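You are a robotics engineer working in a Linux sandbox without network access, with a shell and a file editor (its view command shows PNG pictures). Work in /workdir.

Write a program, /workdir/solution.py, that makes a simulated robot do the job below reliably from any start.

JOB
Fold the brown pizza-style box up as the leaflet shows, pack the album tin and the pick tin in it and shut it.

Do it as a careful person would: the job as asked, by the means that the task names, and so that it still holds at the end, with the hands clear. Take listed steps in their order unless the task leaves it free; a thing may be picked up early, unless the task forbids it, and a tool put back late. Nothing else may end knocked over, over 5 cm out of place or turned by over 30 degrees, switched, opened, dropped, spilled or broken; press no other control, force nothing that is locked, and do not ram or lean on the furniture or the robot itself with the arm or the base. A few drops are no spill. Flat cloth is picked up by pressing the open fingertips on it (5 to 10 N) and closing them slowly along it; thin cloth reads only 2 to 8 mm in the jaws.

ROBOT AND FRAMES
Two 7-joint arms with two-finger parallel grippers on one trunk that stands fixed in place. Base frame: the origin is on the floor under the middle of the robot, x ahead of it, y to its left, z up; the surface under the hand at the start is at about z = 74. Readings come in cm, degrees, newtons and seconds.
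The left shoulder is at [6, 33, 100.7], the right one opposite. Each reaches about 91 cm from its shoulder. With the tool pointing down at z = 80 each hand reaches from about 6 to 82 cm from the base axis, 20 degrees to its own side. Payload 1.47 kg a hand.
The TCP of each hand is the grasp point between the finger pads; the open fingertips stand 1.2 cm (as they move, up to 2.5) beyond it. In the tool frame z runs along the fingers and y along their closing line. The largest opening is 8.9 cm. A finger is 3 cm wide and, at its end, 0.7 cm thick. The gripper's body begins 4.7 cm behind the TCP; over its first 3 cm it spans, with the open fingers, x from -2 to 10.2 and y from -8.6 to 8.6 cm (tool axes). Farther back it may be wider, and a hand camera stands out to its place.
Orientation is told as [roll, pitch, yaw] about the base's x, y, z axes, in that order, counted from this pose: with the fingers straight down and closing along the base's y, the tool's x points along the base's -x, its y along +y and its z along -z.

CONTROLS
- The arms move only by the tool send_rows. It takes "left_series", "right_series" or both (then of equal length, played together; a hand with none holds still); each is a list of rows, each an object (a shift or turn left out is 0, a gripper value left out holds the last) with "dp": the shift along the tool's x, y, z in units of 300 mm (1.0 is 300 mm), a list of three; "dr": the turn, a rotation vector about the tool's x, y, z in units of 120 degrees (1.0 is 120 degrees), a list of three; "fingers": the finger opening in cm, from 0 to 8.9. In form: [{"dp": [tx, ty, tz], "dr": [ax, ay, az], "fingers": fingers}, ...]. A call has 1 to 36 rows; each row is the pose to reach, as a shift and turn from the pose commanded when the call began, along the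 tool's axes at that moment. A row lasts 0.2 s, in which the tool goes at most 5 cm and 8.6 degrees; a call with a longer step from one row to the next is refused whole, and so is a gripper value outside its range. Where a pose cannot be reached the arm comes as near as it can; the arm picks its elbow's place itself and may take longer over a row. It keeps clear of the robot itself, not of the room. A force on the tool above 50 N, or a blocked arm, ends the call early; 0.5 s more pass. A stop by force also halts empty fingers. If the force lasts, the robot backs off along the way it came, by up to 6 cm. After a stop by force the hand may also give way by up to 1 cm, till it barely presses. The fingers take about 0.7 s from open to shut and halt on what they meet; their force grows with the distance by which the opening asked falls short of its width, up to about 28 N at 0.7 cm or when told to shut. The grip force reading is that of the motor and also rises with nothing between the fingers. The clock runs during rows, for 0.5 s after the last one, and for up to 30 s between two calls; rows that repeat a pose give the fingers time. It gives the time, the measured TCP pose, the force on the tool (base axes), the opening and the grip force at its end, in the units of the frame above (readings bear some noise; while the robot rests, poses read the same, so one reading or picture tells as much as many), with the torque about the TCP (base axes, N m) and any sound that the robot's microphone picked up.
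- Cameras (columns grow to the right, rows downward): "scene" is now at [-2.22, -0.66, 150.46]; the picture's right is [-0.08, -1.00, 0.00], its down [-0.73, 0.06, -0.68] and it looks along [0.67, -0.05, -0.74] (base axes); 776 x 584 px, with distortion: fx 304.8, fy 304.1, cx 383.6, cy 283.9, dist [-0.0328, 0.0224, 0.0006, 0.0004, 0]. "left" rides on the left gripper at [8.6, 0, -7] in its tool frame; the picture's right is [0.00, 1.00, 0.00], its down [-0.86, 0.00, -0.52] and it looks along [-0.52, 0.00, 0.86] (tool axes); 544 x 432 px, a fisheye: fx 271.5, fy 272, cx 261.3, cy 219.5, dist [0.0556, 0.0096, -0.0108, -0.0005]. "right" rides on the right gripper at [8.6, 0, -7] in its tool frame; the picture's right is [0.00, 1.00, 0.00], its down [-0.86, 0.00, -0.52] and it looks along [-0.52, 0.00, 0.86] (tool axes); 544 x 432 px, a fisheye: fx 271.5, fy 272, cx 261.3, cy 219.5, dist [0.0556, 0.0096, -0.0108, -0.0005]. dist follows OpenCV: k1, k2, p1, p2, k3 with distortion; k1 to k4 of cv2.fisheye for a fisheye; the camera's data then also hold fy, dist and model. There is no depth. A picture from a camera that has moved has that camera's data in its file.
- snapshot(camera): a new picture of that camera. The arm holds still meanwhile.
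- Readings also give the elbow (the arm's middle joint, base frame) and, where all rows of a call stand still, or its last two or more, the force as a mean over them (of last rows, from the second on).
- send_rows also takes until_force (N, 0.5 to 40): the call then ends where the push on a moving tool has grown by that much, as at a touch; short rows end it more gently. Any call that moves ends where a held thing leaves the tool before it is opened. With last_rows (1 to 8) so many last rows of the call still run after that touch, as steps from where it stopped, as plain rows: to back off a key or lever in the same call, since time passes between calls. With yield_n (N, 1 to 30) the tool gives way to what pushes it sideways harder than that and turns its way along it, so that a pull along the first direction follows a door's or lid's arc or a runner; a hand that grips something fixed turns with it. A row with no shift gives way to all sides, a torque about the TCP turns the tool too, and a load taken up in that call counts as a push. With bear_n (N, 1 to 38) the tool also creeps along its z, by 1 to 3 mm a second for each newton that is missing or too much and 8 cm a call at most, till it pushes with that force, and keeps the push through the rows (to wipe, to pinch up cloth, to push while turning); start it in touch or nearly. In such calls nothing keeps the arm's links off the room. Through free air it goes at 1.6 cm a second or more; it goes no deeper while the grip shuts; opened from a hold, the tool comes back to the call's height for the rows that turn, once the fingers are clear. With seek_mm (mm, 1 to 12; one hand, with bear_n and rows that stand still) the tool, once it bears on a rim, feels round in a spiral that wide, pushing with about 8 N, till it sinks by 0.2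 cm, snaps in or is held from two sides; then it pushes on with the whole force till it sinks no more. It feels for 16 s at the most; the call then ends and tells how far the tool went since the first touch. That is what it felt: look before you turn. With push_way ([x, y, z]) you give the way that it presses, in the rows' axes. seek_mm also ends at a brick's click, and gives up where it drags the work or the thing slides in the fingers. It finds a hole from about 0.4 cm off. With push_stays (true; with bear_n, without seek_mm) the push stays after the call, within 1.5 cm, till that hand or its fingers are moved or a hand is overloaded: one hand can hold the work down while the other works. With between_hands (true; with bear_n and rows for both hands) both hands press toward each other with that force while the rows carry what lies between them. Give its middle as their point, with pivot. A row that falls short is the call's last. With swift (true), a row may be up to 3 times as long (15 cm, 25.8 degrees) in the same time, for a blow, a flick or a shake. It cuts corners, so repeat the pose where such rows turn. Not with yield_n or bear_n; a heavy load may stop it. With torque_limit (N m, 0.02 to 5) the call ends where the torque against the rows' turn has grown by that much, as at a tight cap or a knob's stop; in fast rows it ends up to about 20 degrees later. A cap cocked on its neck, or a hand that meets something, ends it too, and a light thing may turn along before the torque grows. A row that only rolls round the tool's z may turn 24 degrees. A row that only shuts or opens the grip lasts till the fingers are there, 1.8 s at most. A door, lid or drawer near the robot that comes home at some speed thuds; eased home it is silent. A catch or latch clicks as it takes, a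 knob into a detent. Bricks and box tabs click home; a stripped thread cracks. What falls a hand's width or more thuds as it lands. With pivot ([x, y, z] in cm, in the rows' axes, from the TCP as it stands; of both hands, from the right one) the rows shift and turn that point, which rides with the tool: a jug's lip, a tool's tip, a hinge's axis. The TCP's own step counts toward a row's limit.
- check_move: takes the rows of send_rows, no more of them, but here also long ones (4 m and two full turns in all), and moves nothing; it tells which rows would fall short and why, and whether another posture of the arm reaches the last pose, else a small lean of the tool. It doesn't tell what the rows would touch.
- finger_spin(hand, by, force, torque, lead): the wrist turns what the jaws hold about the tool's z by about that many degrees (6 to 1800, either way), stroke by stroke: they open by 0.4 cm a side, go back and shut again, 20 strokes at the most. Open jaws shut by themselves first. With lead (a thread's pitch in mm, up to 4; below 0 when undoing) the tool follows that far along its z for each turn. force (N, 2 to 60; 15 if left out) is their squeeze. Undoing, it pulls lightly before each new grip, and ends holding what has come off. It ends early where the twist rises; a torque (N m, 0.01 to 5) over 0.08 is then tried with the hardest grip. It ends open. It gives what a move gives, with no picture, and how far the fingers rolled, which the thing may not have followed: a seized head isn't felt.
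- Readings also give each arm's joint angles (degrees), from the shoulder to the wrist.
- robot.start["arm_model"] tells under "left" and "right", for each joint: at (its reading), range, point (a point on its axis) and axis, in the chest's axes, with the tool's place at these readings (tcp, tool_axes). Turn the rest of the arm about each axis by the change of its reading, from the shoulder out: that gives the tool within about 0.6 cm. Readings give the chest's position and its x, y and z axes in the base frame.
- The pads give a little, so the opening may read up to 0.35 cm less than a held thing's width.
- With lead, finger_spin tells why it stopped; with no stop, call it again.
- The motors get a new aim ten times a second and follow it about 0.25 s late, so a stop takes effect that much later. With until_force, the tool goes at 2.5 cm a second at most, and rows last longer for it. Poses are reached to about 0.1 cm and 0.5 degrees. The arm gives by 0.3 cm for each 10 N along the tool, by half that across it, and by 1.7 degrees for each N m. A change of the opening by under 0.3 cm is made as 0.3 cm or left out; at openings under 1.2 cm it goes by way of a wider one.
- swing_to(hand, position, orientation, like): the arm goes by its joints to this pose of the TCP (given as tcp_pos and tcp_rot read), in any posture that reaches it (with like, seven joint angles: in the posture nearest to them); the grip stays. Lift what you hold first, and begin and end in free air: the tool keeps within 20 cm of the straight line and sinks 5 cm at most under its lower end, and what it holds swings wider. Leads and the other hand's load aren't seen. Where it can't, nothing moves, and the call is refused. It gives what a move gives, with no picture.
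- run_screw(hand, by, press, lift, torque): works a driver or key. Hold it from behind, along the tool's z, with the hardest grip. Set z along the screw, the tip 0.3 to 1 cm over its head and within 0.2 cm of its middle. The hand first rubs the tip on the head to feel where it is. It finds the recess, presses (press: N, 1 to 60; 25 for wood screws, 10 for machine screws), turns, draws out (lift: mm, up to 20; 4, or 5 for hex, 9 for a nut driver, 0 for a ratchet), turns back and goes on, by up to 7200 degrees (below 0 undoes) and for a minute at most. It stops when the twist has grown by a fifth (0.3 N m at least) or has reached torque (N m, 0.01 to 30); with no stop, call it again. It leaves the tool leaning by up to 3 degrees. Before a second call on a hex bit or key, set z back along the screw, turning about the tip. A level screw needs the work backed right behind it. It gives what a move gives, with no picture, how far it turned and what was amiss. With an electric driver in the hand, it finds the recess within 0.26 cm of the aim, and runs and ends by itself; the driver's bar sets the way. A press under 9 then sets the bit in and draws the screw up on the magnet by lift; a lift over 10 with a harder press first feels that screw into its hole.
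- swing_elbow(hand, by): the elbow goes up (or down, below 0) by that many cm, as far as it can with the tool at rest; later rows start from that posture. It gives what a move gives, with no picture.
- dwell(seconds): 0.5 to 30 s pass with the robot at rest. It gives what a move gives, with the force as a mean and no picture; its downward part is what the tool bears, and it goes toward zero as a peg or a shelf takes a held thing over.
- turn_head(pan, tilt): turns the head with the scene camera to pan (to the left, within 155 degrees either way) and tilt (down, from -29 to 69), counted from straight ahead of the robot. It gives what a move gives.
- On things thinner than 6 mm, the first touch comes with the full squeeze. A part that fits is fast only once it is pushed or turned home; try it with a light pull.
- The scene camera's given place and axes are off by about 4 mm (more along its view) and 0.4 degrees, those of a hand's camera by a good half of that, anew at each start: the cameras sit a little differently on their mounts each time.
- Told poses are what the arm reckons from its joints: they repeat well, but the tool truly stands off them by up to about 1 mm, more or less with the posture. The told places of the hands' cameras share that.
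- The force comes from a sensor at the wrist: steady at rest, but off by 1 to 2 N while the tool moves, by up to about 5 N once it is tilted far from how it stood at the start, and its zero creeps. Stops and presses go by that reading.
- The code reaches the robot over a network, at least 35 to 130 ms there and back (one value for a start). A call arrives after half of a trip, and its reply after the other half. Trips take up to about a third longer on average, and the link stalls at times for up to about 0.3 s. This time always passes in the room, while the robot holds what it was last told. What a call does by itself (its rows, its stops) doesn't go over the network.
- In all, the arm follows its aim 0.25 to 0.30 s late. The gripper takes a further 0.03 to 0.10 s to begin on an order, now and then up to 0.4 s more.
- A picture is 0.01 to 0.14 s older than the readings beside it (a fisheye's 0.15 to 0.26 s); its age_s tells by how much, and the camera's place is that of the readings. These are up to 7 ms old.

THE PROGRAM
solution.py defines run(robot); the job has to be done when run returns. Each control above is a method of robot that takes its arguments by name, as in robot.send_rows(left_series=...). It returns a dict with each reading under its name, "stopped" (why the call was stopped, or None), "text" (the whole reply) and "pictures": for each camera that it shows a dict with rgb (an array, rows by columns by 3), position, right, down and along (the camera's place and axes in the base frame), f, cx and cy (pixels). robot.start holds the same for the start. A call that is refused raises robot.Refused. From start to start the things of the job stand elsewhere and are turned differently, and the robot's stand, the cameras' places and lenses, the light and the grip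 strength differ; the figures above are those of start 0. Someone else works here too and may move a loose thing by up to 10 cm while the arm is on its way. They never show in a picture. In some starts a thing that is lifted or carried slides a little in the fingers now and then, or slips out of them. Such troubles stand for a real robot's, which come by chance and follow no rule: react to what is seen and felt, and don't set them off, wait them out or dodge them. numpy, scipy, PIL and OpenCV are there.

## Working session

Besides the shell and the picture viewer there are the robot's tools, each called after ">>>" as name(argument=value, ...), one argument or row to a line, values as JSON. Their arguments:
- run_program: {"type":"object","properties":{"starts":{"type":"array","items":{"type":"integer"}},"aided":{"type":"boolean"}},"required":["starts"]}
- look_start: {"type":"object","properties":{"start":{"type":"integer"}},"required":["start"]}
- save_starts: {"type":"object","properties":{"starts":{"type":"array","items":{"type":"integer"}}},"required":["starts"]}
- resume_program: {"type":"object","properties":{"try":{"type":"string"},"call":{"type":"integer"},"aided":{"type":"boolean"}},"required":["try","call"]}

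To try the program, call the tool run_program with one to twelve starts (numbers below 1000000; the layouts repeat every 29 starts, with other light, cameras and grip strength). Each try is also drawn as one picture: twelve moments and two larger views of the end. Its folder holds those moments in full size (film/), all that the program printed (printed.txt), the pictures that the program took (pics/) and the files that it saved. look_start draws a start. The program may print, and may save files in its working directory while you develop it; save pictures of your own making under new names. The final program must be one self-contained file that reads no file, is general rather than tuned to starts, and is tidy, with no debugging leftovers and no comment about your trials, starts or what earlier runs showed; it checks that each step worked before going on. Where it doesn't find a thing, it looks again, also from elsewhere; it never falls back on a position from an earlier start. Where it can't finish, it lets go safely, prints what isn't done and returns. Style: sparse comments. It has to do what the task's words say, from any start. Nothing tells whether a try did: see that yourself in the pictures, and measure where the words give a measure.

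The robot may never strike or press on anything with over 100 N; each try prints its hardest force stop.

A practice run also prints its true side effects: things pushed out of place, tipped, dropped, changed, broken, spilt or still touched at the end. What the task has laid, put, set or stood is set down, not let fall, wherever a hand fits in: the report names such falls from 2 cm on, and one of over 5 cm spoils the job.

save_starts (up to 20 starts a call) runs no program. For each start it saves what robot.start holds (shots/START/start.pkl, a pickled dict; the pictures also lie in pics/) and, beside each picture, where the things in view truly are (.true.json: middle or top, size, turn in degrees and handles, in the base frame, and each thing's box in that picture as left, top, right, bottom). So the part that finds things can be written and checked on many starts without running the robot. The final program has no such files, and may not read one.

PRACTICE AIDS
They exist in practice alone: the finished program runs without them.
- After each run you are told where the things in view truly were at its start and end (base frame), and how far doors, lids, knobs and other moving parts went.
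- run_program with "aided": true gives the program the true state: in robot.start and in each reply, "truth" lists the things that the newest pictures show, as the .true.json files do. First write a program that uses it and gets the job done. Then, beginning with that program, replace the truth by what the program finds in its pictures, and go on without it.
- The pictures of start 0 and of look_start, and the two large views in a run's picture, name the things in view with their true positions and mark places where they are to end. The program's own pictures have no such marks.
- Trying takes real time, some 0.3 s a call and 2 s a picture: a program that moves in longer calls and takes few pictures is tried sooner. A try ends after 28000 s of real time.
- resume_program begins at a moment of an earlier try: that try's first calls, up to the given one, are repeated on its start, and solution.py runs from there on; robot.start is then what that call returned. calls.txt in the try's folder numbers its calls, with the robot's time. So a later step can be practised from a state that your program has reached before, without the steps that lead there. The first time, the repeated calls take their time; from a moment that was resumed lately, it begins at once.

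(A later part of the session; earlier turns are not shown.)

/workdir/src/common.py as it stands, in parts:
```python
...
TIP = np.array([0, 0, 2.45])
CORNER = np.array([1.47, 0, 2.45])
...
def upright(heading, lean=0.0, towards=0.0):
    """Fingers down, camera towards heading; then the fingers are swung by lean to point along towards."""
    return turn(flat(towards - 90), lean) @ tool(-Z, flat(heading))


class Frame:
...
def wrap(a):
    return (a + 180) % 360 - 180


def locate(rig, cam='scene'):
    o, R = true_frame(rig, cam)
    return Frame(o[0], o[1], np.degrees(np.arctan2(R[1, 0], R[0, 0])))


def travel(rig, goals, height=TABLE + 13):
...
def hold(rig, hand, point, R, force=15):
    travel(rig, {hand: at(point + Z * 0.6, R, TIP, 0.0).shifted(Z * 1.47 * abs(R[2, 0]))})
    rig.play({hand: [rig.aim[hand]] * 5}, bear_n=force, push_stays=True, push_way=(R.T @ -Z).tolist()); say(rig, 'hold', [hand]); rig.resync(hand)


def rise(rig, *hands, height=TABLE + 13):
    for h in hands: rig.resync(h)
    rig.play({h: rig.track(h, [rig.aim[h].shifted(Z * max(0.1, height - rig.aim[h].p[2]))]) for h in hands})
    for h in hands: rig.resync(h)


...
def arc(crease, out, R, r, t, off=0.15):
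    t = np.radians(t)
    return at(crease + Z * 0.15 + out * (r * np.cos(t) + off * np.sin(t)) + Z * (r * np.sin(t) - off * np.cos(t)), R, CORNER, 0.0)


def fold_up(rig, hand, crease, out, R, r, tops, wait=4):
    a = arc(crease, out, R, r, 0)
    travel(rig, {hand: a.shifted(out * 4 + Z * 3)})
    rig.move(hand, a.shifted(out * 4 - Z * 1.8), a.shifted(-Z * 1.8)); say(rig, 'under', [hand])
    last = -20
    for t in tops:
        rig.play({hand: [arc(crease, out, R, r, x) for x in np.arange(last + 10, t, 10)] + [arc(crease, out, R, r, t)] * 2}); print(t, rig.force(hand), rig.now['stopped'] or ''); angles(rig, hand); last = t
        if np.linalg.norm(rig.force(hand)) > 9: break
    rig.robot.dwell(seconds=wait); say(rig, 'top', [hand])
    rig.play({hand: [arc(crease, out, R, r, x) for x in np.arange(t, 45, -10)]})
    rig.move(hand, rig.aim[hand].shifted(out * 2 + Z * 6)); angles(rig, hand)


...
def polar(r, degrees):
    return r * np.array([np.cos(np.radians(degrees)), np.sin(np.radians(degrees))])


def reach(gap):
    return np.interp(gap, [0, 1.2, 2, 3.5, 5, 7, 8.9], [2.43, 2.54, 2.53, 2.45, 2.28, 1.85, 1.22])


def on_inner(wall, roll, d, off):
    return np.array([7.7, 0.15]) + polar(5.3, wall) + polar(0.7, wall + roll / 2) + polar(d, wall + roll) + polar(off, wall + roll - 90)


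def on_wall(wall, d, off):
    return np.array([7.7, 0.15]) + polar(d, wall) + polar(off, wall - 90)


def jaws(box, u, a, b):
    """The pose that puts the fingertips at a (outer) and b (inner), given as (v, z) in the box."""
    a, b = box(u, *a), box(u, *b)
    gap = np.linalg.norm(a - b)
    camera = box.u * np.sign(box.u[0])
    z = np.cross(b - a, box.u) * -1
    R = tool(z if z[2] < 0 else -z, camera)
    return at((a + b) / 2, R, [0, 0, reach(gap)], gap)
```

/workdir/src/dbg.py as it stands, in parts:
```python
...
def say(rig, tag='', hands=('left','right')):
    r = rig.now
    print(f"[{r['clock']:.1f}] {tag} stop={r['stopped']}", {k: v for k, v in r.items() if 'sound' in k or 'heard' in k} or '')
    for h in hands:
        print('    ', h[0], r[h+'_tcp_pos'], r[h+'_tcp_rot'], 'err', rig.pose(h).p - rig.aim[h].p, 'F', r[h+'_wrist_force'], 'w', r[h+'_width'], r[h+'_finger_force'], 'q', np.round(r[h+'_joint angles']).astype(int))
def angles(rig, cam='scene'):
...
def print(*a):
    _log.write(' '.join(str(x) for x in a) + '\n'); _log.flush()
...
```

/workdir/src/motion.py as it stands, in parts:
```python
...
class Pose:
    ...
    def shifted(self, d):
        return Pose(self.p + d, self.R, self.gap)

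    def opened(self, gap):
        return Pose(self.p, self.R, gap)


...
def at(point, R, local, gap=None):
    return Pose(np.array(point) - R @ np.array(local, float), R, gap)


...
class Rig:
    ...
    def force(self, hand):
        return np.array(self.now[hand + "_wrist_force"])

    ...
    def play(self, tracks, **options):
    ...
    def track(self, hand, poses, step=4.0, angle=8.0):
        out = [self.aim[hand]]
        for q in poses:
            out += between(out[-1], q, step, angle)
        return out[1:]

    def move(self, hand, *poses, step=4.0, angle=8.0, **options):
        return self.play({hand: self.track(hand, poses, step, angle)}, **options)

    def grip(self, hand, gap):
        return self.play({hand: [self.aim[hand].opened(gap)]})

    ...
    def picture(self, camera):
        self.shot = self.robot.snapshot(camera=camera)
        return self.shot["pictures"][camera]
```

View /workdir/runs/019_start0/film.png

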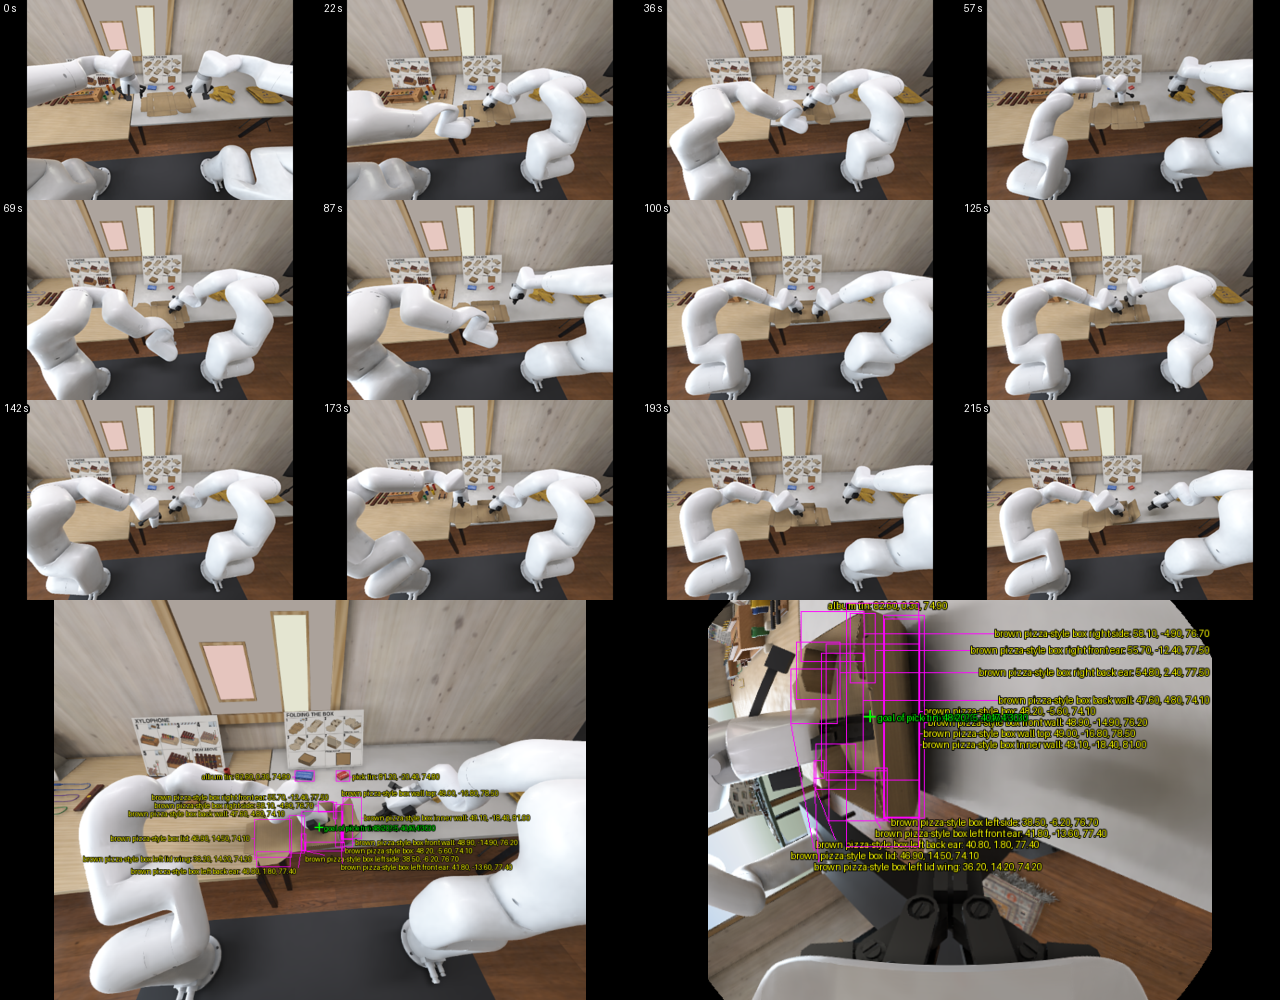

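```bash
cd /workdir; cat runs/019_start0/calls.txt | sed -n 93,115p; ls runs/019_start0/film
```

```text
93 173.8 s send_rows
94 173.9 s snapshot
95 174.0 s snapshot
96 176.3 s send_rows
97 179.8 s send_rows
98 180.6 s send_rows
99 181.9 s send_rows
100 183.7 s send_rows
101 184.8 s send_rows
102 186.0 s send_rows
103 189.2 s send_rows
104 189.2 s snapshot
105 191.2 s send_rows
106 192.8 s send_rows
107 194.9 s send_rows
108 196.1 s send_rows
109 197.2 s send_rows
110 197.3 s snapshot
111 198.7 s send_rows
112 198.7 s snapshot
113 200.3 s send_rows
114 200.3 s snapshot
115 201.9 s send_rows
00_0s.png
01_22s.png
02_36s.png
03_57s.png
04_69s.png
05_87s.png
06_100s.png
07_125s.png
08_142s.png
09_173s.png
10_193s.png
11_215s.png
```

```bash
cd /workdir; cat > p.sh <<'E'
#!/bin/bash
d=$(ls -d runs/* | tail -1); [ -n "$1" ] && d=$(ls -d runs/$1*)
echo $d; grep -v '^[. ]*$' $d/printed.txt $d/log.txt -h | grep -v "stops so far" | sed 's/the force on the tool changed.*/TOUCH/; s/stop=None//' | sed -E 's/ [a-zA-Z]+=-?0\b//g' | cut -c1-${2:-240}
E
cat > e5.py <<'E'

def run(robot):
    rig = Rig(robot)
    say(rig, 'start')
    robot.dwell(seconds=1)
    box = Frame(45.9, -11.0, 177)
    R = upright(0, 40, box.yaw - 90)
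    tip = lambda u, p: at(box(u, *p), R, TIP, 0.0)
    for p in [(21, 1), (21, 0), (21, -1.2), (20, -1.2), (19, -1.2), (18, -1.2), (17, -1.2)]:
        rig.move('right', tip(8.3, p)); say(rig, str(p))
    rig.picture('left'); rig.picture('right')
E
cat src/motion.py src/dbg.py src/common.py e5.py > solution.py
```

```text
(no output)
```

>>> resume_program(
  try="019_start0",
  call=107,
  aided=true,
)

```text
start 0: the program ran to its end; ended at 202 s after 10 calls; force stops 0; side effects: mailer is still touched; mailer inner is still touched; picture: runs/020_start0/film.png
truly, at the start (base frame, cm): brown pizza-style box middle [61.2, -7.5, 74.1], turned -179.0 degrees; album tin middle [82.6, 0.3, 74.9], turned -102.0 degrees; brown pizza-style box inside top [61.2, -7.6, 74.3], turned -179.0 degrees; pick tin middle [81.2, -20.4, 74.8], turned 120.0 degrees; brown pizza-style box right lid wing middle [50.7, -28.1, 74.1], turned to 0.0 degrees (shut 90.0, open 0.0); brown pizza-style box right back ear middle [49.5, -17.9, 74.1], turned to 0.0 degrees (shut 90.0, open 0.0); brown pizza-style box right front ear middle [49.2, 2.6, 74.1], turned to -0.0 degrees (shut 90.0, open 0.0); brown pizza-style box lid middle [61.4, -27.6, 74.1], turned to 0.0 degrees (shut 90.0, open 0.0); brown pizza-style box inner wall middle [61.0, 8.8, 74.1], turned to -0.0 degrees (shut 90.0, open 0.0); brown pizza-style box wall top middle [61.0, 5.8, 74.1], turned to -0.0 degrees (shut 90.0, open 0.0); brown pizza-style box lid flap middle [61.5, -36.9, 74.1], turned to 0.0 degrees (shut 90.0, open 0.0); brown pizza-style box front wall middle [61.0, 2.9, 74.1], turned to -0.0 degrees (shut 90.0, open 0.0); brown pizza-style box back wall middle [61.3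, -17.8, 74.1], turned to -0.0 degrees (shut 90.0, open 0.0); brown pizza-style box right side middle [49.3, -7.6, 74.1], turned to -0.0 degrees (shut 90.0, open 0.0); brown pizza-style box left lid wing middle [72.1, -27.8, 74.1], turned to 0.0 degrees (shut 90.0, open 0.0); brown pizza-style box left front ear middle [72.8, 2.9, 74.1], turned to -0.0 degrees (shut 90.0, open 0.0)
truly, at the end (base frame, cm): brown pizza-style box middle [46.8, -9.9, 74.1], turned -6.0 degrees; album tin middle [82.6, 0.3, 74.9], turned -102.0 degrees; brown pizza-style box inside top [46.8, -9.7, 74.3], turned -6.0 degrees; pick tin middle [81.2, -20.4, 74.8], turned 120.0 degrees; brown pizza-style box back wall middle [47.8, 0.4, 74.1], turned to 0.1 degrees (shut 90.0, open 0.0); brown pizza-style box right back ear middle [54.5, -3.2, 77.5], turned to 87.8 degrees (shut 90.0, open 0.0); brown pizza-style box left back ear middle [40.8, -1.5, 77.3], turned to 81.6 degrees (shut 90.0, open 0.0); brown pizza-style box inner wall middle [45.2, -26.0, 74.2], turned to 0.0 degrees (shut 90.0, open 0.0); brown pizza-style box right side middle [56.6, -10.8, 76.7], turned to 74.9 degrees (shut 90.0, open 0.0); brown pizza-style box left side middle [37.2, -8.9, 76.8], turned to 78.9 degrees (shut 90.0, open 0.0); brown pizza-style box wall top middle [45.5, -23.1, 74.2], turned to -0.0 degrees (shut 90.0, open 0.0); brown pizza-style box right front ear middle [53.1, -17.9, 77.5], turned to 89.2 degrees (shut 90.0, open 0.0); brown pizza-style box front wall middle [45.8, -20.1, 74.1], turned to -0.0 degrees (shut 90.0, open 0.0); brown pizza-style box left front ear middle [39.3, -16.8, 77.3], turned to 82.8 degrees (shut 90.0, open 0.0); brown pizza-style box lid middle [48.8, 10.2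, 74.2], turned to -0.1 degrees (shut 90.0, open 0.0); brown pizza-style box right lid wing middle [59.5, 9.4, 74.2], turned to 0.3 degrees (shut 90.0, open 0.0)
truly, parts that move: brown pizza-style box right lid wing turns from 90 (shut) to 0 (open) degrees: 0 at the start, 0 to 0.3 on the way, 0.3 at the end; brown pizza-style box right back ear turns from 90 (shut) to 0 (open) degrees: 0 at the start, 0 to 88.2 on the way, 87.8 at the end; brown pizza-style box right front ear turns from 90 (shut) to 0 (open) degrees: -0 at the start, -0 to 89.4 on the way, 89.2 at the end; brown pizza-style box lid turns from 90 (shut) to 0 (open) degrees: 0 at the start, -0.1 to 0.1 on the way, -0.1 at the end; brown pizza-style box inner wall turns from 90 (shut) to 0 (open) degrees: -0 at the start, -0 to 0.1 on the way, 0 at the end; brown pizza-style box wall top turns from 90 (shut) to 0 (open) degrees: -0 at the start, -0 to 0.2 on the way, -0 at the end; brown pizza-style box lid flap turns from 90 (shut) to 0 (open) degrees: 0 at the start, 0 to 0.5 on the way, 0.5 at the end; brown pizza-style box front wall turns from 90 (shut) to 0 (open) degrees: -0 at the start, -0 to 0.1 on the way, -0 at the end
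```

```bash
cd /workdir; ./p.sh | head -100
```

```text
runs/020_start0
[194.9] start  
     l [47.18, -6.22, 76.61] [25.4, 0.4, 179.6] err [0. 0. 0.] F [-3.7, 3.3, 15.0] w 0.0 22.5 q [-15  50  53 118 -43  21  62]
     r [36.45, -33.13, 77.87] [-40.2, 1.7, 179.3] err [0. 0. 0.] F [0.4, -1.0, 0.0] w 0.0 22.4 q [ -7   5 -15 151  52  53 -65]
[197.2] (21, 1)  
     l [47.19, -6.22, 76.61] [25.4, 0.4, 179.6] err [0.01 0.   0.  ] F [-3.2, 3.0, 14.8] w 0.0 22.5 q [-15  50  53 118 -43  21  62]
     r [36.48, -33.1, 76.86] [-39.9, 2.2, 179.2] err [ 0.05  0.01 -0.02] F [0.3, -0.6, 0.0] w 0.0 22.5 q [ -7   7 -15 151  54  52 -68]
[198.0] (21, 0)  
     l [47.19, -6.23, 76.61] [25.4, 0.4, 179.6] err [ 0.01 -0.01  0.  ] F [-3.0, 2.9, 14.4] w 0.0 22.2 q [-15  50  53 118 -43  21  62]
     r [36.43, -33.09, 75.87] [-40.0, 2.2, 179.2] err [ 0.    0.02 -0.01] F [0.5, -0.5, 0.1] w 0.0 22.8 q [ -7   9 -14 151  56  51 -70]
[198.8] (21, -1.2)  
     l [47.19, -6.23, 76.61] [25.4, 0.4, 179.6] err [ 0.01 -0.01  0.  ] F [-3.1, 2.7, 14.4] w 0.0 22.9 q [-15  50  53 118 -43  21  62]
     r [36.42, -33.08, 74.64] [-39.9, 2.2, 179.2] err [-0.01  0.03 -0.04] F [0.4, -0.6, 0.1] w 0.0 23.0 q [ -7  12 -14 150  58  50 -72]
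[199.5] (20, -1.2)  
     l [47.2, -6.23, 76.61] [25.4, 0.4, 179.6] err [ 0.02 -0.01  0.  ] F [-2.9, 2.5, 14.5] w 0.0 22.6 q [-15  50  53 118 -43  21  62]
     r [36.52, -32.08, 74.67] [-39.9, 2.2, 179.2] err [ 0.04  0.03 -0.01] F [0.3, -0.9, -0.1] w 0.0 22.7 q [ -6  12 -13 151  59  49 -72]
[200.3] (19, -1.2)  
     l [47.23, -6.22, 76.6] [25.3, 0.4, 179.6] err [ 0.05  0.   -0.01] F [-2.5, 3.2, 14.6] w 0.0 22.4 q [-15  50  53 118 -43  21  62]
     r [36.54, -31.42, 74.71] [-39.7, 2.2, 179.0] err [ 0.01 -0.31  0.03] F [-1.5, -7.2, -0.3] w 0.0 22.8 q [ -6  11 -12 152  60  48 -71]
[201.1] (18, -1.2)  
     l [47.62, -5.87, 76.6] [25.1, 0.5, 179.9] err [ 0.44  0.35 -0.01] F [0.5, 7.5, 15.2] w 0.0 22.6 q [-15  50  53 117 -43  22  62]
     r [36.47, -30.67, 74.67] [-39.6, 2.1, 179.0] err [-0.12 -0.56 -0.01] F [-4.4, -12.8, -0.1] w 0.0 23.2 q [ -5  11 -11 152  62  48 -71]
[201.8] (17, -1.2)  
     l [47.83, -5.78, 76.62] [25.0, 0.7, -179.8] err [0.65 0.44 0.01] F [2.7, 7.6, 14.9] w 0.0 22.6 q [-15  49  53 117 -43  22  62]
     r [36.49, -29.76, 74.67] [-39.6, 2.0, 178.9] err [-0.15 -0.65 -0.01] F [-5.4, -13.7, 0.5] w 0.0 22.9 q [ -4  10 -10 153  63  47 -70]
```

```bash
cd /workdir; cat > e4.py <<'E'

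def run(robot):
    rig = Rig(robot)
    box = locate(rig, 'left')
    hold(rig, 'left', box(-1, -4, 0.3), upright(0, 15, -90))
    R = upright(-100, 40, 80)
    tip = lambda u, p: at(box(u, *p), R, CORNER * [-1, 1, 1], 0.0)
    travel(rig, {'right': tip(8.3, (21, 3))})
    rig.move('right', tip(8.3, (21, -1.8)), tip(8.3, (17.4, -1.8)), step=2); say(rig, 'under', ['right'])
    for u, wall, roll in [(8.3, 0, 0), (7, 15, 14), (4, 30, 27), (1, 45, 38), (0, 60, 47), (0, 75, 53), (0, 90, 57), (0, 100, 65), (0, 105, 85)]:
        rig.move('right', tip(u, on_inner(wall, roll, 3.5, 0.15)), step=1); print(wall, roll, rig.force('right'), rig.now['stopped'] or ''); angles(rig, 'left')
    robot.dwell(seconds=3)
    rig.move('right', *[tip(0, on_inner(w, r, 3.3, 0.6)) for w, r in [(90, 65), (75, 53), (60, 45), (45, 30)]], step=1.5); angles(rig, 'left')
    rig.move('right', rig.aim['right'].shifted(box.v * 3 + Z * 3)); angles(rig, 'left'); say(rig)
E
cat src/motion.py src/dbg.py src/common.py e4.py > solution.py
```

```text
(no output)
```

>>> resume_program(
  try="019_start0",
  call=103,
  aided=true,
)

```text
start 0: the program ran to its end; ended at 217 s after 28 calls; force stops 0; side effects: mailer is still touched; picture: runs/021_start0/film.png
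truly, at the start (base frame, cm): brown pizza-style box middle [61.2, -7.5, 74.1], turned -179.0 degrees; album tin middle [82.6, 0.3, 74.9], turned -102.0 degrees; brown pizza-style box inside top [61.2, -7.6, 74.3], turned -179.0 degrees; pick tin middle [81.2, -20.4, 74.8], turned 120.0 degrees; brown pizza-style box right lid wing middle [50.7, -28.1, 74.1], turned to 0.0 degrees (shut 90.0, open 0.0); brown pizza-style box right back ear middle [49.5, -17.9, 74.1], turned to 0.0 degrees (shut 90.0, open 0.0); brown pizza-style box right front ear middle [49.2, 2.6, 74.1], turned to -0.0 degrees (shut 90.0, open 0.0); brown pizza-style box lid middle [61.4, -27.6, 74.1], turned to 0.0 degrees (shut 90.0, open 0.0); brown pizza-style box inner wall middle [61.0, 8.8, 74.1], turned to -0.0 degrees (shut 90.0, open 0.0); brown pizza-style box wall top middle [61.0, 5.8, 74.1], turned to -0.0 degrees (shut 90.0, open 0.0); brown pizza-style box lid flap middle [61.5, -36.9, 74.1], turned to 0.0 degrees (shut 90.0, open 0.0); brown pizza-style box front wall middle [61.0, 2.9, 74.1], turned to -0.0 degrees (shut 90.0, open 0.0); brown pizza-style box back wall middle [61.3, -17.8, 74.1], turned to -0.0 degrees (shut 90.0, open 0.0); brown pizza-style box right side middle [49.3, -7.6, 74.1], turned to -0.0 degrees (shut 90.0, open 0.0); brown pizza-style box left lid wing middle [72.1, -27.8, 74.1], turned to 0.0 degrees (shut 90.0, open 0.0); brown pizza-style box left front ear middle [72.8, 2.9, 74.1], turned to -0.0 degrees (shut 90.0, open 0.0)
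truly, at the end (base frame, cm): brown pizza-style box middle [46.2, -11.1, 74.1], turned -2.0 degrees; album tin middle [82.6, 0.3, 74.9], turned -102.0 degrees; brown pizza-style box inside top [46.2, -11.0, 74.3], turned -2.0 degrees; pick tin middle [81.2, -20.4, 74.8], turned 120.0 degrees; brown pizza-style box back wall middle [46.6, -0.8, 74.1], turned to 0.1 degrees (shut 90.0, open 0.0); brown pizza-style box right back ear middle [54.2, -4.0, 77.8], turned to 88.0 degrees (shut 90.0, open 0.0); brown pizza-style box left back ear middle [38.8, -3.1, 77.8], turned to 81.8 degrees (shut 90.0, open 0.0); brown pizza-style box right side middle [56.6, -11.5, 76.5], turned to 63.6 degrees (shut 90.0, open 0.0); brown pizza-style box wall top middle [45.9, -21.0, 79.1], turned to 61.2 degrees (shut 90.0, open 0.0); brown pizza-style box inner wall middle [45.9, -19.4, 81.6], turned to 1.5 degrees (shut 90.0, open 0.0); brown pizza-style box left side middle [35.9, -10.7, 76.5], turned to 63.1 degrees (shut 90.0, open 0.0); brown pizza-style box front wall middle [45.9, -20.0, 76.5], turned to 62.4 degrees (shut 90.0, open 0.0); brown pizza-style box right front ear middle [53.7, -18.2, 77.8], turned to 100.7 degrees (shut 90.0, open 0.0); brown pizza-style box left front ear middle [38.2, -17.7, 77.8], turned to 99.8 degrees (shut 90.0, open 0.0); brown pizza-style box lid middle [47.0, 9.0, 74.2], turned to -0.1 degrees (shut 90.0, open 0.0); brown pizza-style box right lid wing middle [57.7, 8.9, 74.2], turned to 0.3 degrees (shut 90.0, open 0.0)
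truly, parts that move: brown pizza-style box right lid wing turns from 90 (shut) to 0 (open) degrees: 0 at the start, 0 to 0.3 on the way, 0.3 at the end; brown pizza-style box right back ear turns from 90 (shut) to 0 (open) degrees: 0 at the start, 0 to 88.2 on the way, 88 at the end; brown pizza-style box right front ear turns from 90 (shut) to 0 (open) degrees: -0 at the start, -0 to 172 on the way, 100.7 at the end; brown pizza-style box lid turns from 90 (shut) to 0 (open) degrees: 0 at the start, -0.1 to 0.1 on the way, -0.1 at the end; brown pizza-style box inner wall turns from 90 (shut) to 0 (open) degrees: -0 at the start, -0 to 11.8 on the way, 1.5 at the end; brown pizza-style box wall top turns from 90 (shut) to 0 (open) degrees: -0 at the start, -0 to 107.7 on the way, 61.2 at the end; brown pizza-style box lid flap turns from 90 (shut) to 0 (open) degrees: 0 at the start, 0 to 0.5 on the way, 0.5 at the end; brown pizza-style box front wall turns from 90 (shut) to 0 (open) degrees: -0 at the start, -0 to 111.3 on the way, 62.4 at the end
```

```bash
cd /workdir; ./p.sh | head -100
```

```text
runs/021_start0
   TRUTH BOX [45.9, -11.0, 74.2] -3.0 t0 lbe=82 lfe=83 ls=79 rbe=88 rfe=89 rs=75
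[192.7] hold  
     l [47.22, -6.56, 76.71] [15.1, 0.5, 179.9] err [ 0.12 -0.14 -0.56] F [-2.6, 4.5, 15.3] w 0.0 22.9 q [ -9  48  53 112 -46  34  68]
[198.0] under  
     r [36.27, -30.63, 73.09] [0.0, -39.8, 80.0] err [-0.   -0.01 -0.04] F [0.2, -1.0, -0.2] w 0.0 21.9 q [-10  13  -5 154  70  44  19]
0 0 [ 0.4 -1.7 -0.4] 
   TRUTH BOX [46.0, -11.2, 74.1] -3.0 t0 FW=7 IW=3 WT=3 lbe=82 lfe=83 ls=79 rbe=88 rfe=89 rs=75
15 14 [-0.7 -2.2 -1. ] 
   TRUTH BOX [46.1, -11.2, 74.1] -3.0 t0 FW=18 IW=7 WT=8 lbe=82 lfe=83 ls=79 rbe=88 rfe=89 rs=75
30 27 [-0.1 -2.1 -0.8] 
   TRUTH BOX [46.2, -11.2, 74.1] -2.0 t0 FW=36 IW=6 WT=7 lbe=82 lfe=83 ls=79 rbe=88 rfe=89 rs=75
45 38 [ 0.7 -1.8 -1.7] 
   TRUTH BOX [46.2, -11.2, 74.1] -2.0 t0 FW=58 IW=4 WT=5 lbe=82 lfe=83 ls=79 rbe=88 rfe=89 rs=75
60 47 [-0.6 -1.8 -0.5] 
   TRUTH BOX [46.2, -11.2, 74.1] -2.0 t0 FW=77 IW=4 WT=5 lbe=82 lfe=86 ls=78 rbe=88 rfe=89 rs=75
75 53 [ 0.8 -3.3 -0.6] 
   TRUTH BOX [46.2, -11.2, 74.1] -2.0 t0 FW=93 IW=6 WT=7 lbe=82 lfe=102 ls=78 rbe=88 rfe=99 rs=75
90 57 [-0.4 -5.2  0.9] 
   TRUTH BOX [46.2, -11.2, 74.1] -2.0 t0 FW=103 IW=12 WT=16 lbe=82 lfe=138 ls=69 rbe=88 rfe=148 rs=72
100 65 [ -5.8 -12.1  15.3] 
   TRUTH BOX [46.2, -11.1, 74.1] -2.0 t0 FW=109 IW=4 WT=28 lbe=82 lfe=154 ls=66 rbe=88 rfe=155 rs=66
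105 85 [ 0.9  2.3 10.3] 
   TRUTH BOX [46.2, -11.1, 74.1] -2.0 t0 FW=111 IW=5 WT=108 lbe=82 lfe=172 ls=60 rbe=88 rfe=172 rs=60
   TRUTH BOX [46.2, -11.1, 74.1] -2.0 t0 FW=62 IW=2 WT=61 lbe=82 lfe=100 ls=63 rbe=88 rfe=101 rs=64
   TRUTH BOX [46.2, -11.1, 74.1] -2.0 t0 FW=62 IW=2 WT=61 lbe=82 lfe=100 ls=63 rbe=88 rfe=101 rs=64
[217.0]   
     l [47.4, -6.6, 76.7] [15.2, 0.7, 180.0] err [ 0.18 -0.04 -0.01] F [-0.5, 4.0, 15.8] w 0.0 23.0 q [ -8  48  52 112 -46  34  68]
     r [44.58, -29.84, 85.41] [-0.1, -39.8, 80.0] err [-0.04  0.03 -0.06] F [0.1, -0.5, -0.2] w 0.0 23.0 q [ -9  -1  -5 143  52  54  48]
```

```bash
cd /workdir; python3 - <<'E'
s=open('src/common.py').read()
s=s.replace("R, CORNER, 0.0)\n\n\ndef fold_up","R, CORNER * [np.sign(R[2, 0]), 1, 1], 0.0)\n\n\ndef fold_up")
s=s.replace("tops, wait=4):","tops, wait=4, cam=None):").replace("angles(rig, hand); last = t\n        if np.linalg.norm(rig.force(hand)) > 9","angles(rig, cam or hand); last = t\n        if np.linalg.norm(rig.force(hand)) > 9")
s=s.replace("np.arange(t, 45, -10)]})\n    rig.move(hand, rig.aim[hand].shifted(out * 2 + Z * 6)); angles(rig, hand)","np.arange(t, t * 0.4, -10)]})\n    rig.move(hand, rig.aim[hand].shifted(out * 4 + Z * 4)); angles(rig, cam or hand)")
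s=s.replace("a.shifted(-Z * 1.8)); say","a.shifted(-Z * 1.8), step=2); say")
open('src/common.py','w').write(s)
E
cat > e4.py <<'E'

def run(robot):
    rig = Rig(robot)
    box = locate(rig, 'left')
    hold(rig, 'left', box(-0.5, 10.0, 0.3), upright(0, 20, -90), 18)
    R = upright(-100, 40, 80)
    fold_up(rig, 'right', box(8.3, 13.2), box.v, R, 4.3, (30, 60, 90, 105, 120), wait=2, cam='scene')
    rise(rig, 'left')
    box = locate(rig, 'left')
    hold(rig, 'left', box(-1, -4, 0.3), upright(0, 15, -90))
    fold_up(rig, 'right', box(8.3, 7.7), box.v, R, 4.2, (30, 60, 80, 90), wait=2, cam='left')
    box = locate(rig, 'left')
    last = None
    for wall, roll, da, db, oa, ob in [(50, 60, 3.8, 4.0, 1.2, 2.0), (70, 65, 3.8, 3.8, 0.15, 0.8), (88, 70, 3.5, 3.6, 0.15, 0.15), (90, 90, 3.2, 3.5, 0.15, 0.15), (90, 110, 3, 3.5, 0.15, 0.15), (90, 135, 2.8, 3.5, 0.15, 0.15), (90, 160, 2.3, 3.5, 0.15, 0.15), (90, 180, 1.9, 3.4, 0.15, 0.15)]:
        q = jaws(box, 0, on_wall(wall, da, oa), on_inner(wall, roll, db, ob))
        if last is None: travel(rig, {'right': q.shifted(-4 * q.R[:, 2])})
        last = q
        path = rig.track('right', [q], 0.7, 5); g0 = rig.aim['right'].gap
        rig.play({'right': [p.opened(g0 + (q.gap - g0) * (k + 1) / len(path)) for k, p in enumerate(path)]}); say(rig, f'roll {wall} {roll} gap {q.gap:.1f}', ['right']); angles(rig, 'left')
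    rig.grip('right', 0); say(rig, 'squeezed', ['right']); angles(rig, 'left')
    rig.grip('right', 3); angles(rig, 'left')
    rise(rig, 'right', 'left'); angles(rig, 'right')
E
cat src/motion.py src/dbg.py src/common.py e4.py > solution.py
```

```text
(no output)
```

>>> resume_program(
  try="019_start0",
  call=103,
  aided=true,
)

```text
start 0: the program ran to its end; ended at 257 s after 63 calls; force stops 1, the hardest at 50 N; side effects: none; picture: runs/022_start0/film.png
truly, at the start (base frame, cm): brown pizza-style box middle [61.2, -7.5, 74.1], turned -179.0 degrees; album tin middle [82.6, 0.3, 74.9], turned -102.0 degrees; brown pizza-style box inside top [61.2, -7.6, 74.3], turned -179.0 degrees; pick tin middle [81.2, -20.4, 74.8], turned 120.0 degrees; brown pizza-style box right lid wing middle [50.7, -28.1, 74.1], turned to 0.0 degrees (shut 90.0, open 0.0); brown pizza-style box right back ear middle [49.5, -17.9, 74.1], turned to 0.0 degrees (shut 90.0, open 0.0); brown pizza-style box right front ear middle [49.2, 2.6, 74.1], turned to -0.0 degrees (shut 90.0, open 0.0); brown pizza-style box lid middle [61.4, -27.6, 74.1], turned to 0.0 degrees (shut 90.0, open 0.0); brown pizza-style box inner wall middle [61.0, 8.8, 74.1], turned to -0.0 degrees (shut 90.0, open 0.0); brown pizza-style box wall top middle [61.0, 5.8, 74.1], turned to -0.0 degrees (shut 90.0, open 0.0); brown pizza-style box lid flap middle [61.5, -36.9, 74.1], turned to 0.0 degrees (shut 90.0, open 0.0); brown pizza-style box front wall middle [61.0, 2.9, 74.1], turned to -0.0 degrees (shut 90.0, open 0.0); brown pizza-style box back wall middle [61.3, -17.8, 74.1], turned to -0.0 degrees (shut 90.0, open 0.0); brown pizza-style box right side middle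 [49.3, -7.6, 74.1], turned to -0.0 degrees (shut 90.0, open 0.0); brown pizza-style box left lid wing middle [72.1, -27.8, 74.1], turned to 0.0 degrees (shut 90.0, open 0.0); brown pizza-style box left front ear middle [72.8, 2.9, 74.1], turned to -0.0 degrees (shut 90.0, open 0.0)
truly, at the end (base frame, cm): brown pizza-style box middle [48.5, -6.8, 74.1], turned -8.0 degrees; album tin middle [82.6, 0.3, 74.9], turned -102.0 degrees; brown pizza-style box inside top [48.5, -6.6, 74.3], turned -8.0 degrees; pick tin middle [81.2, -20.4, 74.8], turned 120.0 degrees; brown pizza-style box inner wall middle [46.4, -22.0, 76.9], turned to 1.4 degrees (shut 90.0, open 0.0); brown pizza-style box left front ear middle [40.7, -13.5, 77.3], turned to 82.6 degrees (shut 90.0, open 0.0); brown pizza-style box wall top middle [46.6, -19.9, 74.9], turned to 38.1 degrees (shut 90.0, open 0.0); brown pizza-style box left side middle [38.9, -5.5, 76.8], turned to 78.7 degrees (shut 90.0, open 0.0); brown pizza-style box front wall middle [47.0, -17.0, 74.4], turned to 5.0 degrees (shut 90.0, open 0.0); brown pizza-style box left back ear middle [42.8, 1.8, 77.3], turned to 81.3 degrees (shut 90.0, open 0.0); brown pizza-style box right back ear middle [56.4, -0.4, 77.5], turned to 87.5 degrees (shut 90.0, open 0.0); brown pizza-style box right front ear middle [54.4, -15.1, 77.5], turned to 89.0 degrees (shut 90.0, open 0.0); brown pizza-style box right side middle [58.2, -8.2, 76.7], turned to 74.9 degrees (shut 90.0, open 0.0); brown pizza-style box back wall middle [49.9, 3.4, 74.2], turned to 0.0 degrees (shut 90.0, open 0.0); brown pizza-style box lid middle [51.3, 13.1, 74.2], turned to -0.0 degrees (shut 90.0, open 0.0); brown pizza-style box left lid wing middle [40.7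, 14.9, 74.2], turned to 0.3 degrees (shut 90.0, open 0.0)
truly, parts that move: brown pizza-style box right lid wing turns from 90 (shut) to 0 (open) degrees: 0 at the start, 0 to 0.3 on the way, 0.3 at the end; brown pizza-style box right back ear turns from 90 (shut) to 0 (open) degrees: 0 at the start, 0 to 88.1 on the way, 87.5 at the end; brown pizza-style box right front ear turns from 90 (shut) to 0 (open) degrees: -0 at the start, -0 to 89.3 on the way, 89 at the end; brown pizza-style box lid turns from 90 (shut) to 0 (open) degrees: 0 at the start, -0.1 to 0.1 on the way, -0 at the end; brown pizza-style box inner wall turns from 90 (shut) to 0 (open) degrees: -0 at the start, -3.3 to 13.5 on the way, 1.4 at the end; brown pizza-style box wall top turns from 90 (shut) to 0 (open) degrees: -0 at the start, -0 to 109.4 on the way, 38.1 at the end; brown pizza-style box lid flap turns from 90 (shut) to 0 (open) degrees: 0 at the start, 0 to 0 on the way, 0 at the end; brown pizza-style box front wall turns from 90 (shut) to 0 (open) degrees: -0 at the start, -0.6 to 21.1 on the way, 5 at the end
```

```bash
cd /workdir; ./p.sh | head -100
```

```text
runs/022_start0
   TRUTH BOX [45.9, -11.0, 74.2] -3.0 t0 lbe=82 lfe=83 ls=79 rbe=88 rfe=89 rs=75
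[193.1] hold  
     l [46.02, -20.4, 76.67] [20.5, 0.5, 179.9] err [ 0.12 -0.23 -0.53] F [-2.9, 5.5, 17.0] w 0.0 22.9 q [ 10  59  50  92 -47  36  74]
[198.6] under  
     r [36.2, -30.71, 73.08] [-0.1, -39.8, 79.9] err [-0.07  0.01 -0.05] F [0.2, -0.5, 0.1] w 0.0 22.8 q [-11  13  -5 154  70  44  19]
30 [-1.6 -1.5 -2.9] 
   TRUTH BOX [46.1, -11.2, 74.2] -3.0 t0 IW=14 WT=23 lbe=82 lfe=83 ls=79 rbe=88 rfe=89 rs=75
60 [-0.8 -3.1 -2.7] 
   TRUTH BOX [46.1, -11.3, 74.2] -3.0 t0 IW=13 WT=48 lbe=82 lfe=83 ls=79 rbe=88 rfe=89 rs=75
90 [-2.4 -3.6  0.2] 
   TRUTH BOX [46.1, -11.3, 74.2] -3.0 t0 IW=12 WT=80 lbe=82 lfe=83 ls=79 rbe=88 rfe=89 rs=75
105 [-2.  -3.5 -0.3] 
   TRUTH BOX [46.1, -11.3, 74.2] -3.0 t0 IW=11 WT=95 lbe=82 lfe=83 ls=79 rbe=88 rfe=89 rs=75
120 [-3.8 -5.8  2.2] 
   TRUTH BOX [46.1, -11.3, 74.2] -3.0 t0 IW=10 WT=109 lbe=82 lfe=83 ls=79 rbe=88 rfe=89 rs=75
[205.7] top  
     r [36.53, -24.59, 78.92] [-0.1, -39.9, 79.9] err [-0.05 -0.18  0.04] F [-3.8, -5.8, 2.2] w 0.0 22.1 q [ -4  -3   0 160  69  43  35]
   TRUTH BOX [46.1, -11.3, 74.2] -3.0 t0 IW=1 WT=59 lbe=82 lfe=83 ls=79 rbe=88 rfe=89 rs=75
   TRUTH BOX [46.0, -11.1, 74.2] -3.0 t0 IW=1 WT=59 lbe=82 lfe=83 ls=79 rbe=88 rfe=89 rs=75
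[216.6] hold  
     l [47.3, -6.66, 76.72] [15.4, 0.3, 179.9] err [ 0.1  -0.14 -0.55] F [-2.5, 3.9, 14.8] w 0.0 22.4 q [ -9  49  53 111 -46  34  68]
[218.2] SHORT stop=stopped in row 4 (right hand): the force on the tool passed its limit at 50 N (the readings are from after the stop); the commanded pose is now the measured one 
     r [36.58, -29.32, 80.04] [0.2, -40.1, 79.9] err [0. 0. 0.] F [-1.2, -2.0, 2.1] w 0.0 22.0 q [ -9  -4  -6 158  58  48  36]
[220.5] under  
     r [36.69, -25.23, 73.12] [0.1, -40.1, 79.9] err [ 0.04  0.   -0.01] F [0.3, -0.6, -0.1] w 0.0 22.6 q [ -4  12   0 155  80  40  20]
30 [-0.3 -1.8 -0.9] 
   TRUTH BOX [47.3, -9.0, 74.2] -6.0 t0 FW=6 IW=2 WT=44 lbe=82 lfe=83 ls=79 rbe=88 rfe=89 rs=75
60 [-1.3 -4.4 -1.2] 
   TRUTH BOX [47.5, -8.7, 74.4] -7.0 t2 BW=2 FW=14 IW=2 WT=63 lbe=82 lfe=83 ls=79 rbe=88 rfe=89 rs=75
80 [-1.4 -3.5 -1. ] 
   TRUTH BOX [47.7, -8.0, 74.3] -8.0 t1 BW=1 FW=21 IW=2 WT=67 lbe=81 lfe=83 ls=79 rbe=88 rfe=89 rs=75
90 [-1.4 -2.7 -0.9] 
   TRUTH BOX [48.0, -7.3, 74.2] -10.0 t0 FW=20 IW=3 WT=66 lbe=81 lfe=83 ls=79 rbe=88 rfe=89 rs=75
[225.9] top  
     r [36.88, -21.2, 79.19] [0.1, -40.0, 80.0] err [ 0.03 -0.01 -0.09] F [-1.4, -2.7, -0.9] w 0.0 22.0 q [  0  -3   4 159  75  41  37]
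   TRUTH BOX [48.1, -7.4, 74.1] -9.0 t0 FW=8 IW=1 WT=38 lbe=81 lfe=83 ls=79 rbe=88 rfe=89 rs=75
   TRUTH BOX [48.1, -7.4, 74.1] -9.0 t0 FW=8 IW=1 WT=38 lbe=81 lfe=83 ls=79 rbe=88 rfe=89 rs=75
[235.5] SHORT  
     r [43.89, -18.15, 87.2] [50.0, 3.0, 136.1] err [-3.37 -5.21  6.83] F [0.8, -5.3, 5.5] w 7.11 0.0 q [ 17  35  17  91 -20 105  85]
[238.0] roll 50 60 gap 7.1  
     r [41.66, -20.43, 84.46] [51.7, 3.9, 136.5] err [-5.   -3.55  4.47] F [0.6, -0.4, -0.2] w 7.11 0.1 q [ 14  34  19 100 -22 100  87]
   TRUTH BOX [48.1, -7.3, 74.1] -9.0 t0 FW=7 IW=1 WT=38 lbe=81 lfe=83 ls=79 rbe=88 rfe=89 rs=75
[244.9] roll 70 65 gap 5.7  
     r [40.87, -21.31, 85.07] [-103.2, 4.1, 136.4] err [-5.7  -3.83  4.  ] F [-0.8, -3.1, 2.3] w 5.61 0.1 q [ 16  42 -31 161 119 129 -99]
   TRUTH BOX [48.4, -6.8, 74.1] -8.0 t0 FW=2 IW=2 WT=47 lbe=81 lfe=83 ls=79 rbe=88 rfe=89 rs=75
[247.0] roll 88 70 gap 5.4  
     r [42.24, -19.6, 86.5] [-78.8, 3.9, 136.5] err [-4.71 -4.61  5.39] F [0.3, -1.1, 0.3] w 5.3 0.0 q [ 33  -3 -39 169 125  70 -84]
   TRUTH BOX [48.5, -6.8, 74.1] -8.0 t0 FW=5 IW=1 WT=38 lbe=81 lfe=83 ls=79 rbe=88 rfe=89 rs=75
[248.2] roll 90 90 gap 5.0  
     r [42.82, -19.0, 86.41] [-66.6, 4.0, 136.4] err [-4.23 -4.64  5.78] F [0.1, -1.0, 0.4] w 5.0 0.0 q [ 36 -13 -32 166 129  44 -78]
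   TRUTH BOX [48.5, -6.8, 74.1] -8.0 t0 FW=5 IW=1 WT=38 lbe=81 lfe=83 ls=79 rbe=88 rfe=89 rs=75
[249.5] roll 90 110 gap 4.4  
     r [43.19, -18.58, 86.18] [-55.1, 3.8, 136.4] err [-3.91 -4.56  6.03] F [0.2, -0.9, 0.3] w 4.39 0.0 q [ 40 -14 -26 160 129  26 -69]
   TRUTH BOX [48.5, -6.8, 74.1] -8.0 t0 FW=5 IW=1 WT=38 lbe=81 lfe=83 ls=79 rbe=88 rfe=89 rs=75
[250.9] roll 90 135 gap 3.4  
     r [43.53, -18.2, 85.79] [-39.5, 3.8, 136.9] err [-3.6  -4.42  6.2 ] F [0.3, -1.1, 0.3] w 3.4 0.0 q [ 49 -11 -23 154 106   7 -38]
   TRUTH BOX [48.5, -6.8, 74.1] -8.0 t0 FW=5 IW=1 WT=38 lbe=81 lfe=83 ls=79 rbe=88 rfe=89 rs=75
[252.1] roll 90 160 gap 2.2  
     r [43.71, -18.14, 85.14] [-29.9, 3.8, 136.7] err [-3.4  -4.19  6.23] F [0.4, -0.8, 0.3] w 2.21 0.0 q [ 45 -10 -18 158  59   4  11]
   TRUTH BOX [48.5, -6.8, 74.1] -8.0 t0 FW=5 IW=1 WT=38 lbe=81 lfe=83 ls=79 rbe=88 rfe=89 rs=75
[253.1] roll 90 180 gap 1.0  
     r [43.51, -18.45, 84.58] [-33.1, 4.0, 136.5] err [-3.49 -3.78  6.01] F [0.4, -0.7, 0.2] w 0.95 0.1 q [ 54  -9 -26 156  87   3 -16]
   TRUTH BOX [48.5, -6.8, 74.1] -8.0 t0 FW=5 IW=1 WT=38 lbe=81 lfe=83 ls=79 rbe=88 rfe=89 rs=75
[254.2] squeezed  
     r [43.5, -18.42, 84.46] [-33.1, 4.0, 136.5] err [-3.5  -3.75  5.89] F [0.2, -0.8, 0.2] w 0.0 22.0 q [ 54  -9 -26 155  88   3 -17]
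   TRUTH BOX [48.5, -6.8, 74.1] -8.0 t0 FW=5 IW=1 WT=38 lbe=81 lfe=83 ls=79 rbe=88 rfe=89 rs=75
   TRUTH BOX [48.5, -6.8, 74.1] -8.0 t0 FW=5 IW=1 WT=38 lbe=81 lfe=83 ls=79 rbe=88 rfe=89 rs=75
   TRUTH BOX [48.5, -6.8, 74.1] -8.0 t0 FW=5 IW=1 WT=38 lbe=81 lfe=83 ls=79 rbe=88 rfe=89 rs=75
```

```bash
cd /workdir; grep -n " 216.6 s\| 21[0-9]\.[0-9] s" runs/022_start0/calls.txt; python3 - <<'E'
s=open('src/common.py').read()
i=s.index('def jaws(')
s=s[:i]+'''def jaws(box, u, a, b):
    """The pose that puts the fingertips at a (outer) and b (inner), given as (v, z) in the box."""
    gap, tilt = np.linalg.norm(a - b), np.degrees(np.arctan2(b[1] - a[1], a[0] - b[0]))
    return at(box(u, *(a + b) / 2), upright(wrap(2 * box.yaw) / 2, tilt, box.yaw - 90), [0, 0, reach(gap)], gap)


def glide(points, step):
    points = np.array(points, float)
    s = np.r_[0, np.cumsum(np.abs(np.diff(points, axis=0)).max(axis=1) / step)]
    return np.stack([np.interp(np.linspace(0, s[-1], int(s[-1]) + 2)[1:], s, c) for c in points.T], 1)
'''
s=s.replace("tops, wait=4, cam=None):","tops, wait=4, cam=None, clear=4):").replace("a.shifted(out * 4 + Z * 3)","a.shifted(out * clear + Z * 3)").replace("a.shifted(out * 4 - Z * 1.8)","a.shifted(out * clear - Z * 1.8)")
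open('src/common.py','w').write(s)
E
cat > e4.py <<'E'

def run(robot):
    rig = Rig(robot)
    box = locate(rig, 'left')
    R = upright(-100, 40, 80)
    rig.move('right', rig.aim['right'].shifted(box.v * 4))
    fold_up(rig, 'right', box(8.3, 7.7), box.v, R, 4.0, (30, 60, 80, 90), wait=2, cam='left', clear=7.5)
    box = locate(rig, 'left')
    def ab(a, tilt, gap): return np.r_[a, a + polar(gap, 180 - tilt)]
    steps = [ab(np.array([14.5, 1.8]), 55, 8.8), ab(np.array([10.8, 1.8]), 55, 8.8), ab(on_wall(65, 4.0, 0.15), 55, 8.8), ab(on_wall(88, 4.2, 0.15), 55, 8.8), ab(on_wall(88, 4.2, 0.15), 55, 5.8)]
    steps += [np.r_[on_wall(90, da, 0.15), on_inner(90, roll, db, 0.15)] for roll, da, db in [(70, 3.8, 3.5), (90, 3.4, 3.5), (110, 3, 3.5), (135, 2.8, 3.5), (160, 2.3, 3.5), (180, 1.9, 3.4)]]
    q = jaws(box, 0, steps[0][:2], steps[0][2:])
    rig.move('right', rig.aim['right'].shifted(box.v * 5 + Z * 2))
    travel(rig, {'right': q.shifted(box.v * 3)})
    rig.move('right', q)
    for a, b in zip(steps, steps[1:]):
        rig.play({'right': [jaws(box, 0, p[:2], p[2:]) for p in glide([a, b], 0.4)]}); say(rig, f'roll {b}', ['right']); angles(rig, 'left')
        if rig.now['stopped']: return
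    rig.grip('right', 0); say(rig, 'squeezed', ['right']); angles(rig, 'left')
    rig.grip('right', 3); angles(rig, 'left')
    rise(rig, 'right', 'left'); angles(rig, 'right')
E
cat src/motion.py src/dbg.py src/common.py e4.py > solution.py
```

```text
120:120 210.5 s send_rows
121:121 211.5 s send_rows
122:122 211.5 s snapshot
123:123 212.9 s send_rows
124:124 212.9 s snapshot
125:125 215.0 s send_rows
126:126 216.6 s send_rows
127:127 218.2 s send_rows
128:128 218.9 s send_rows
```

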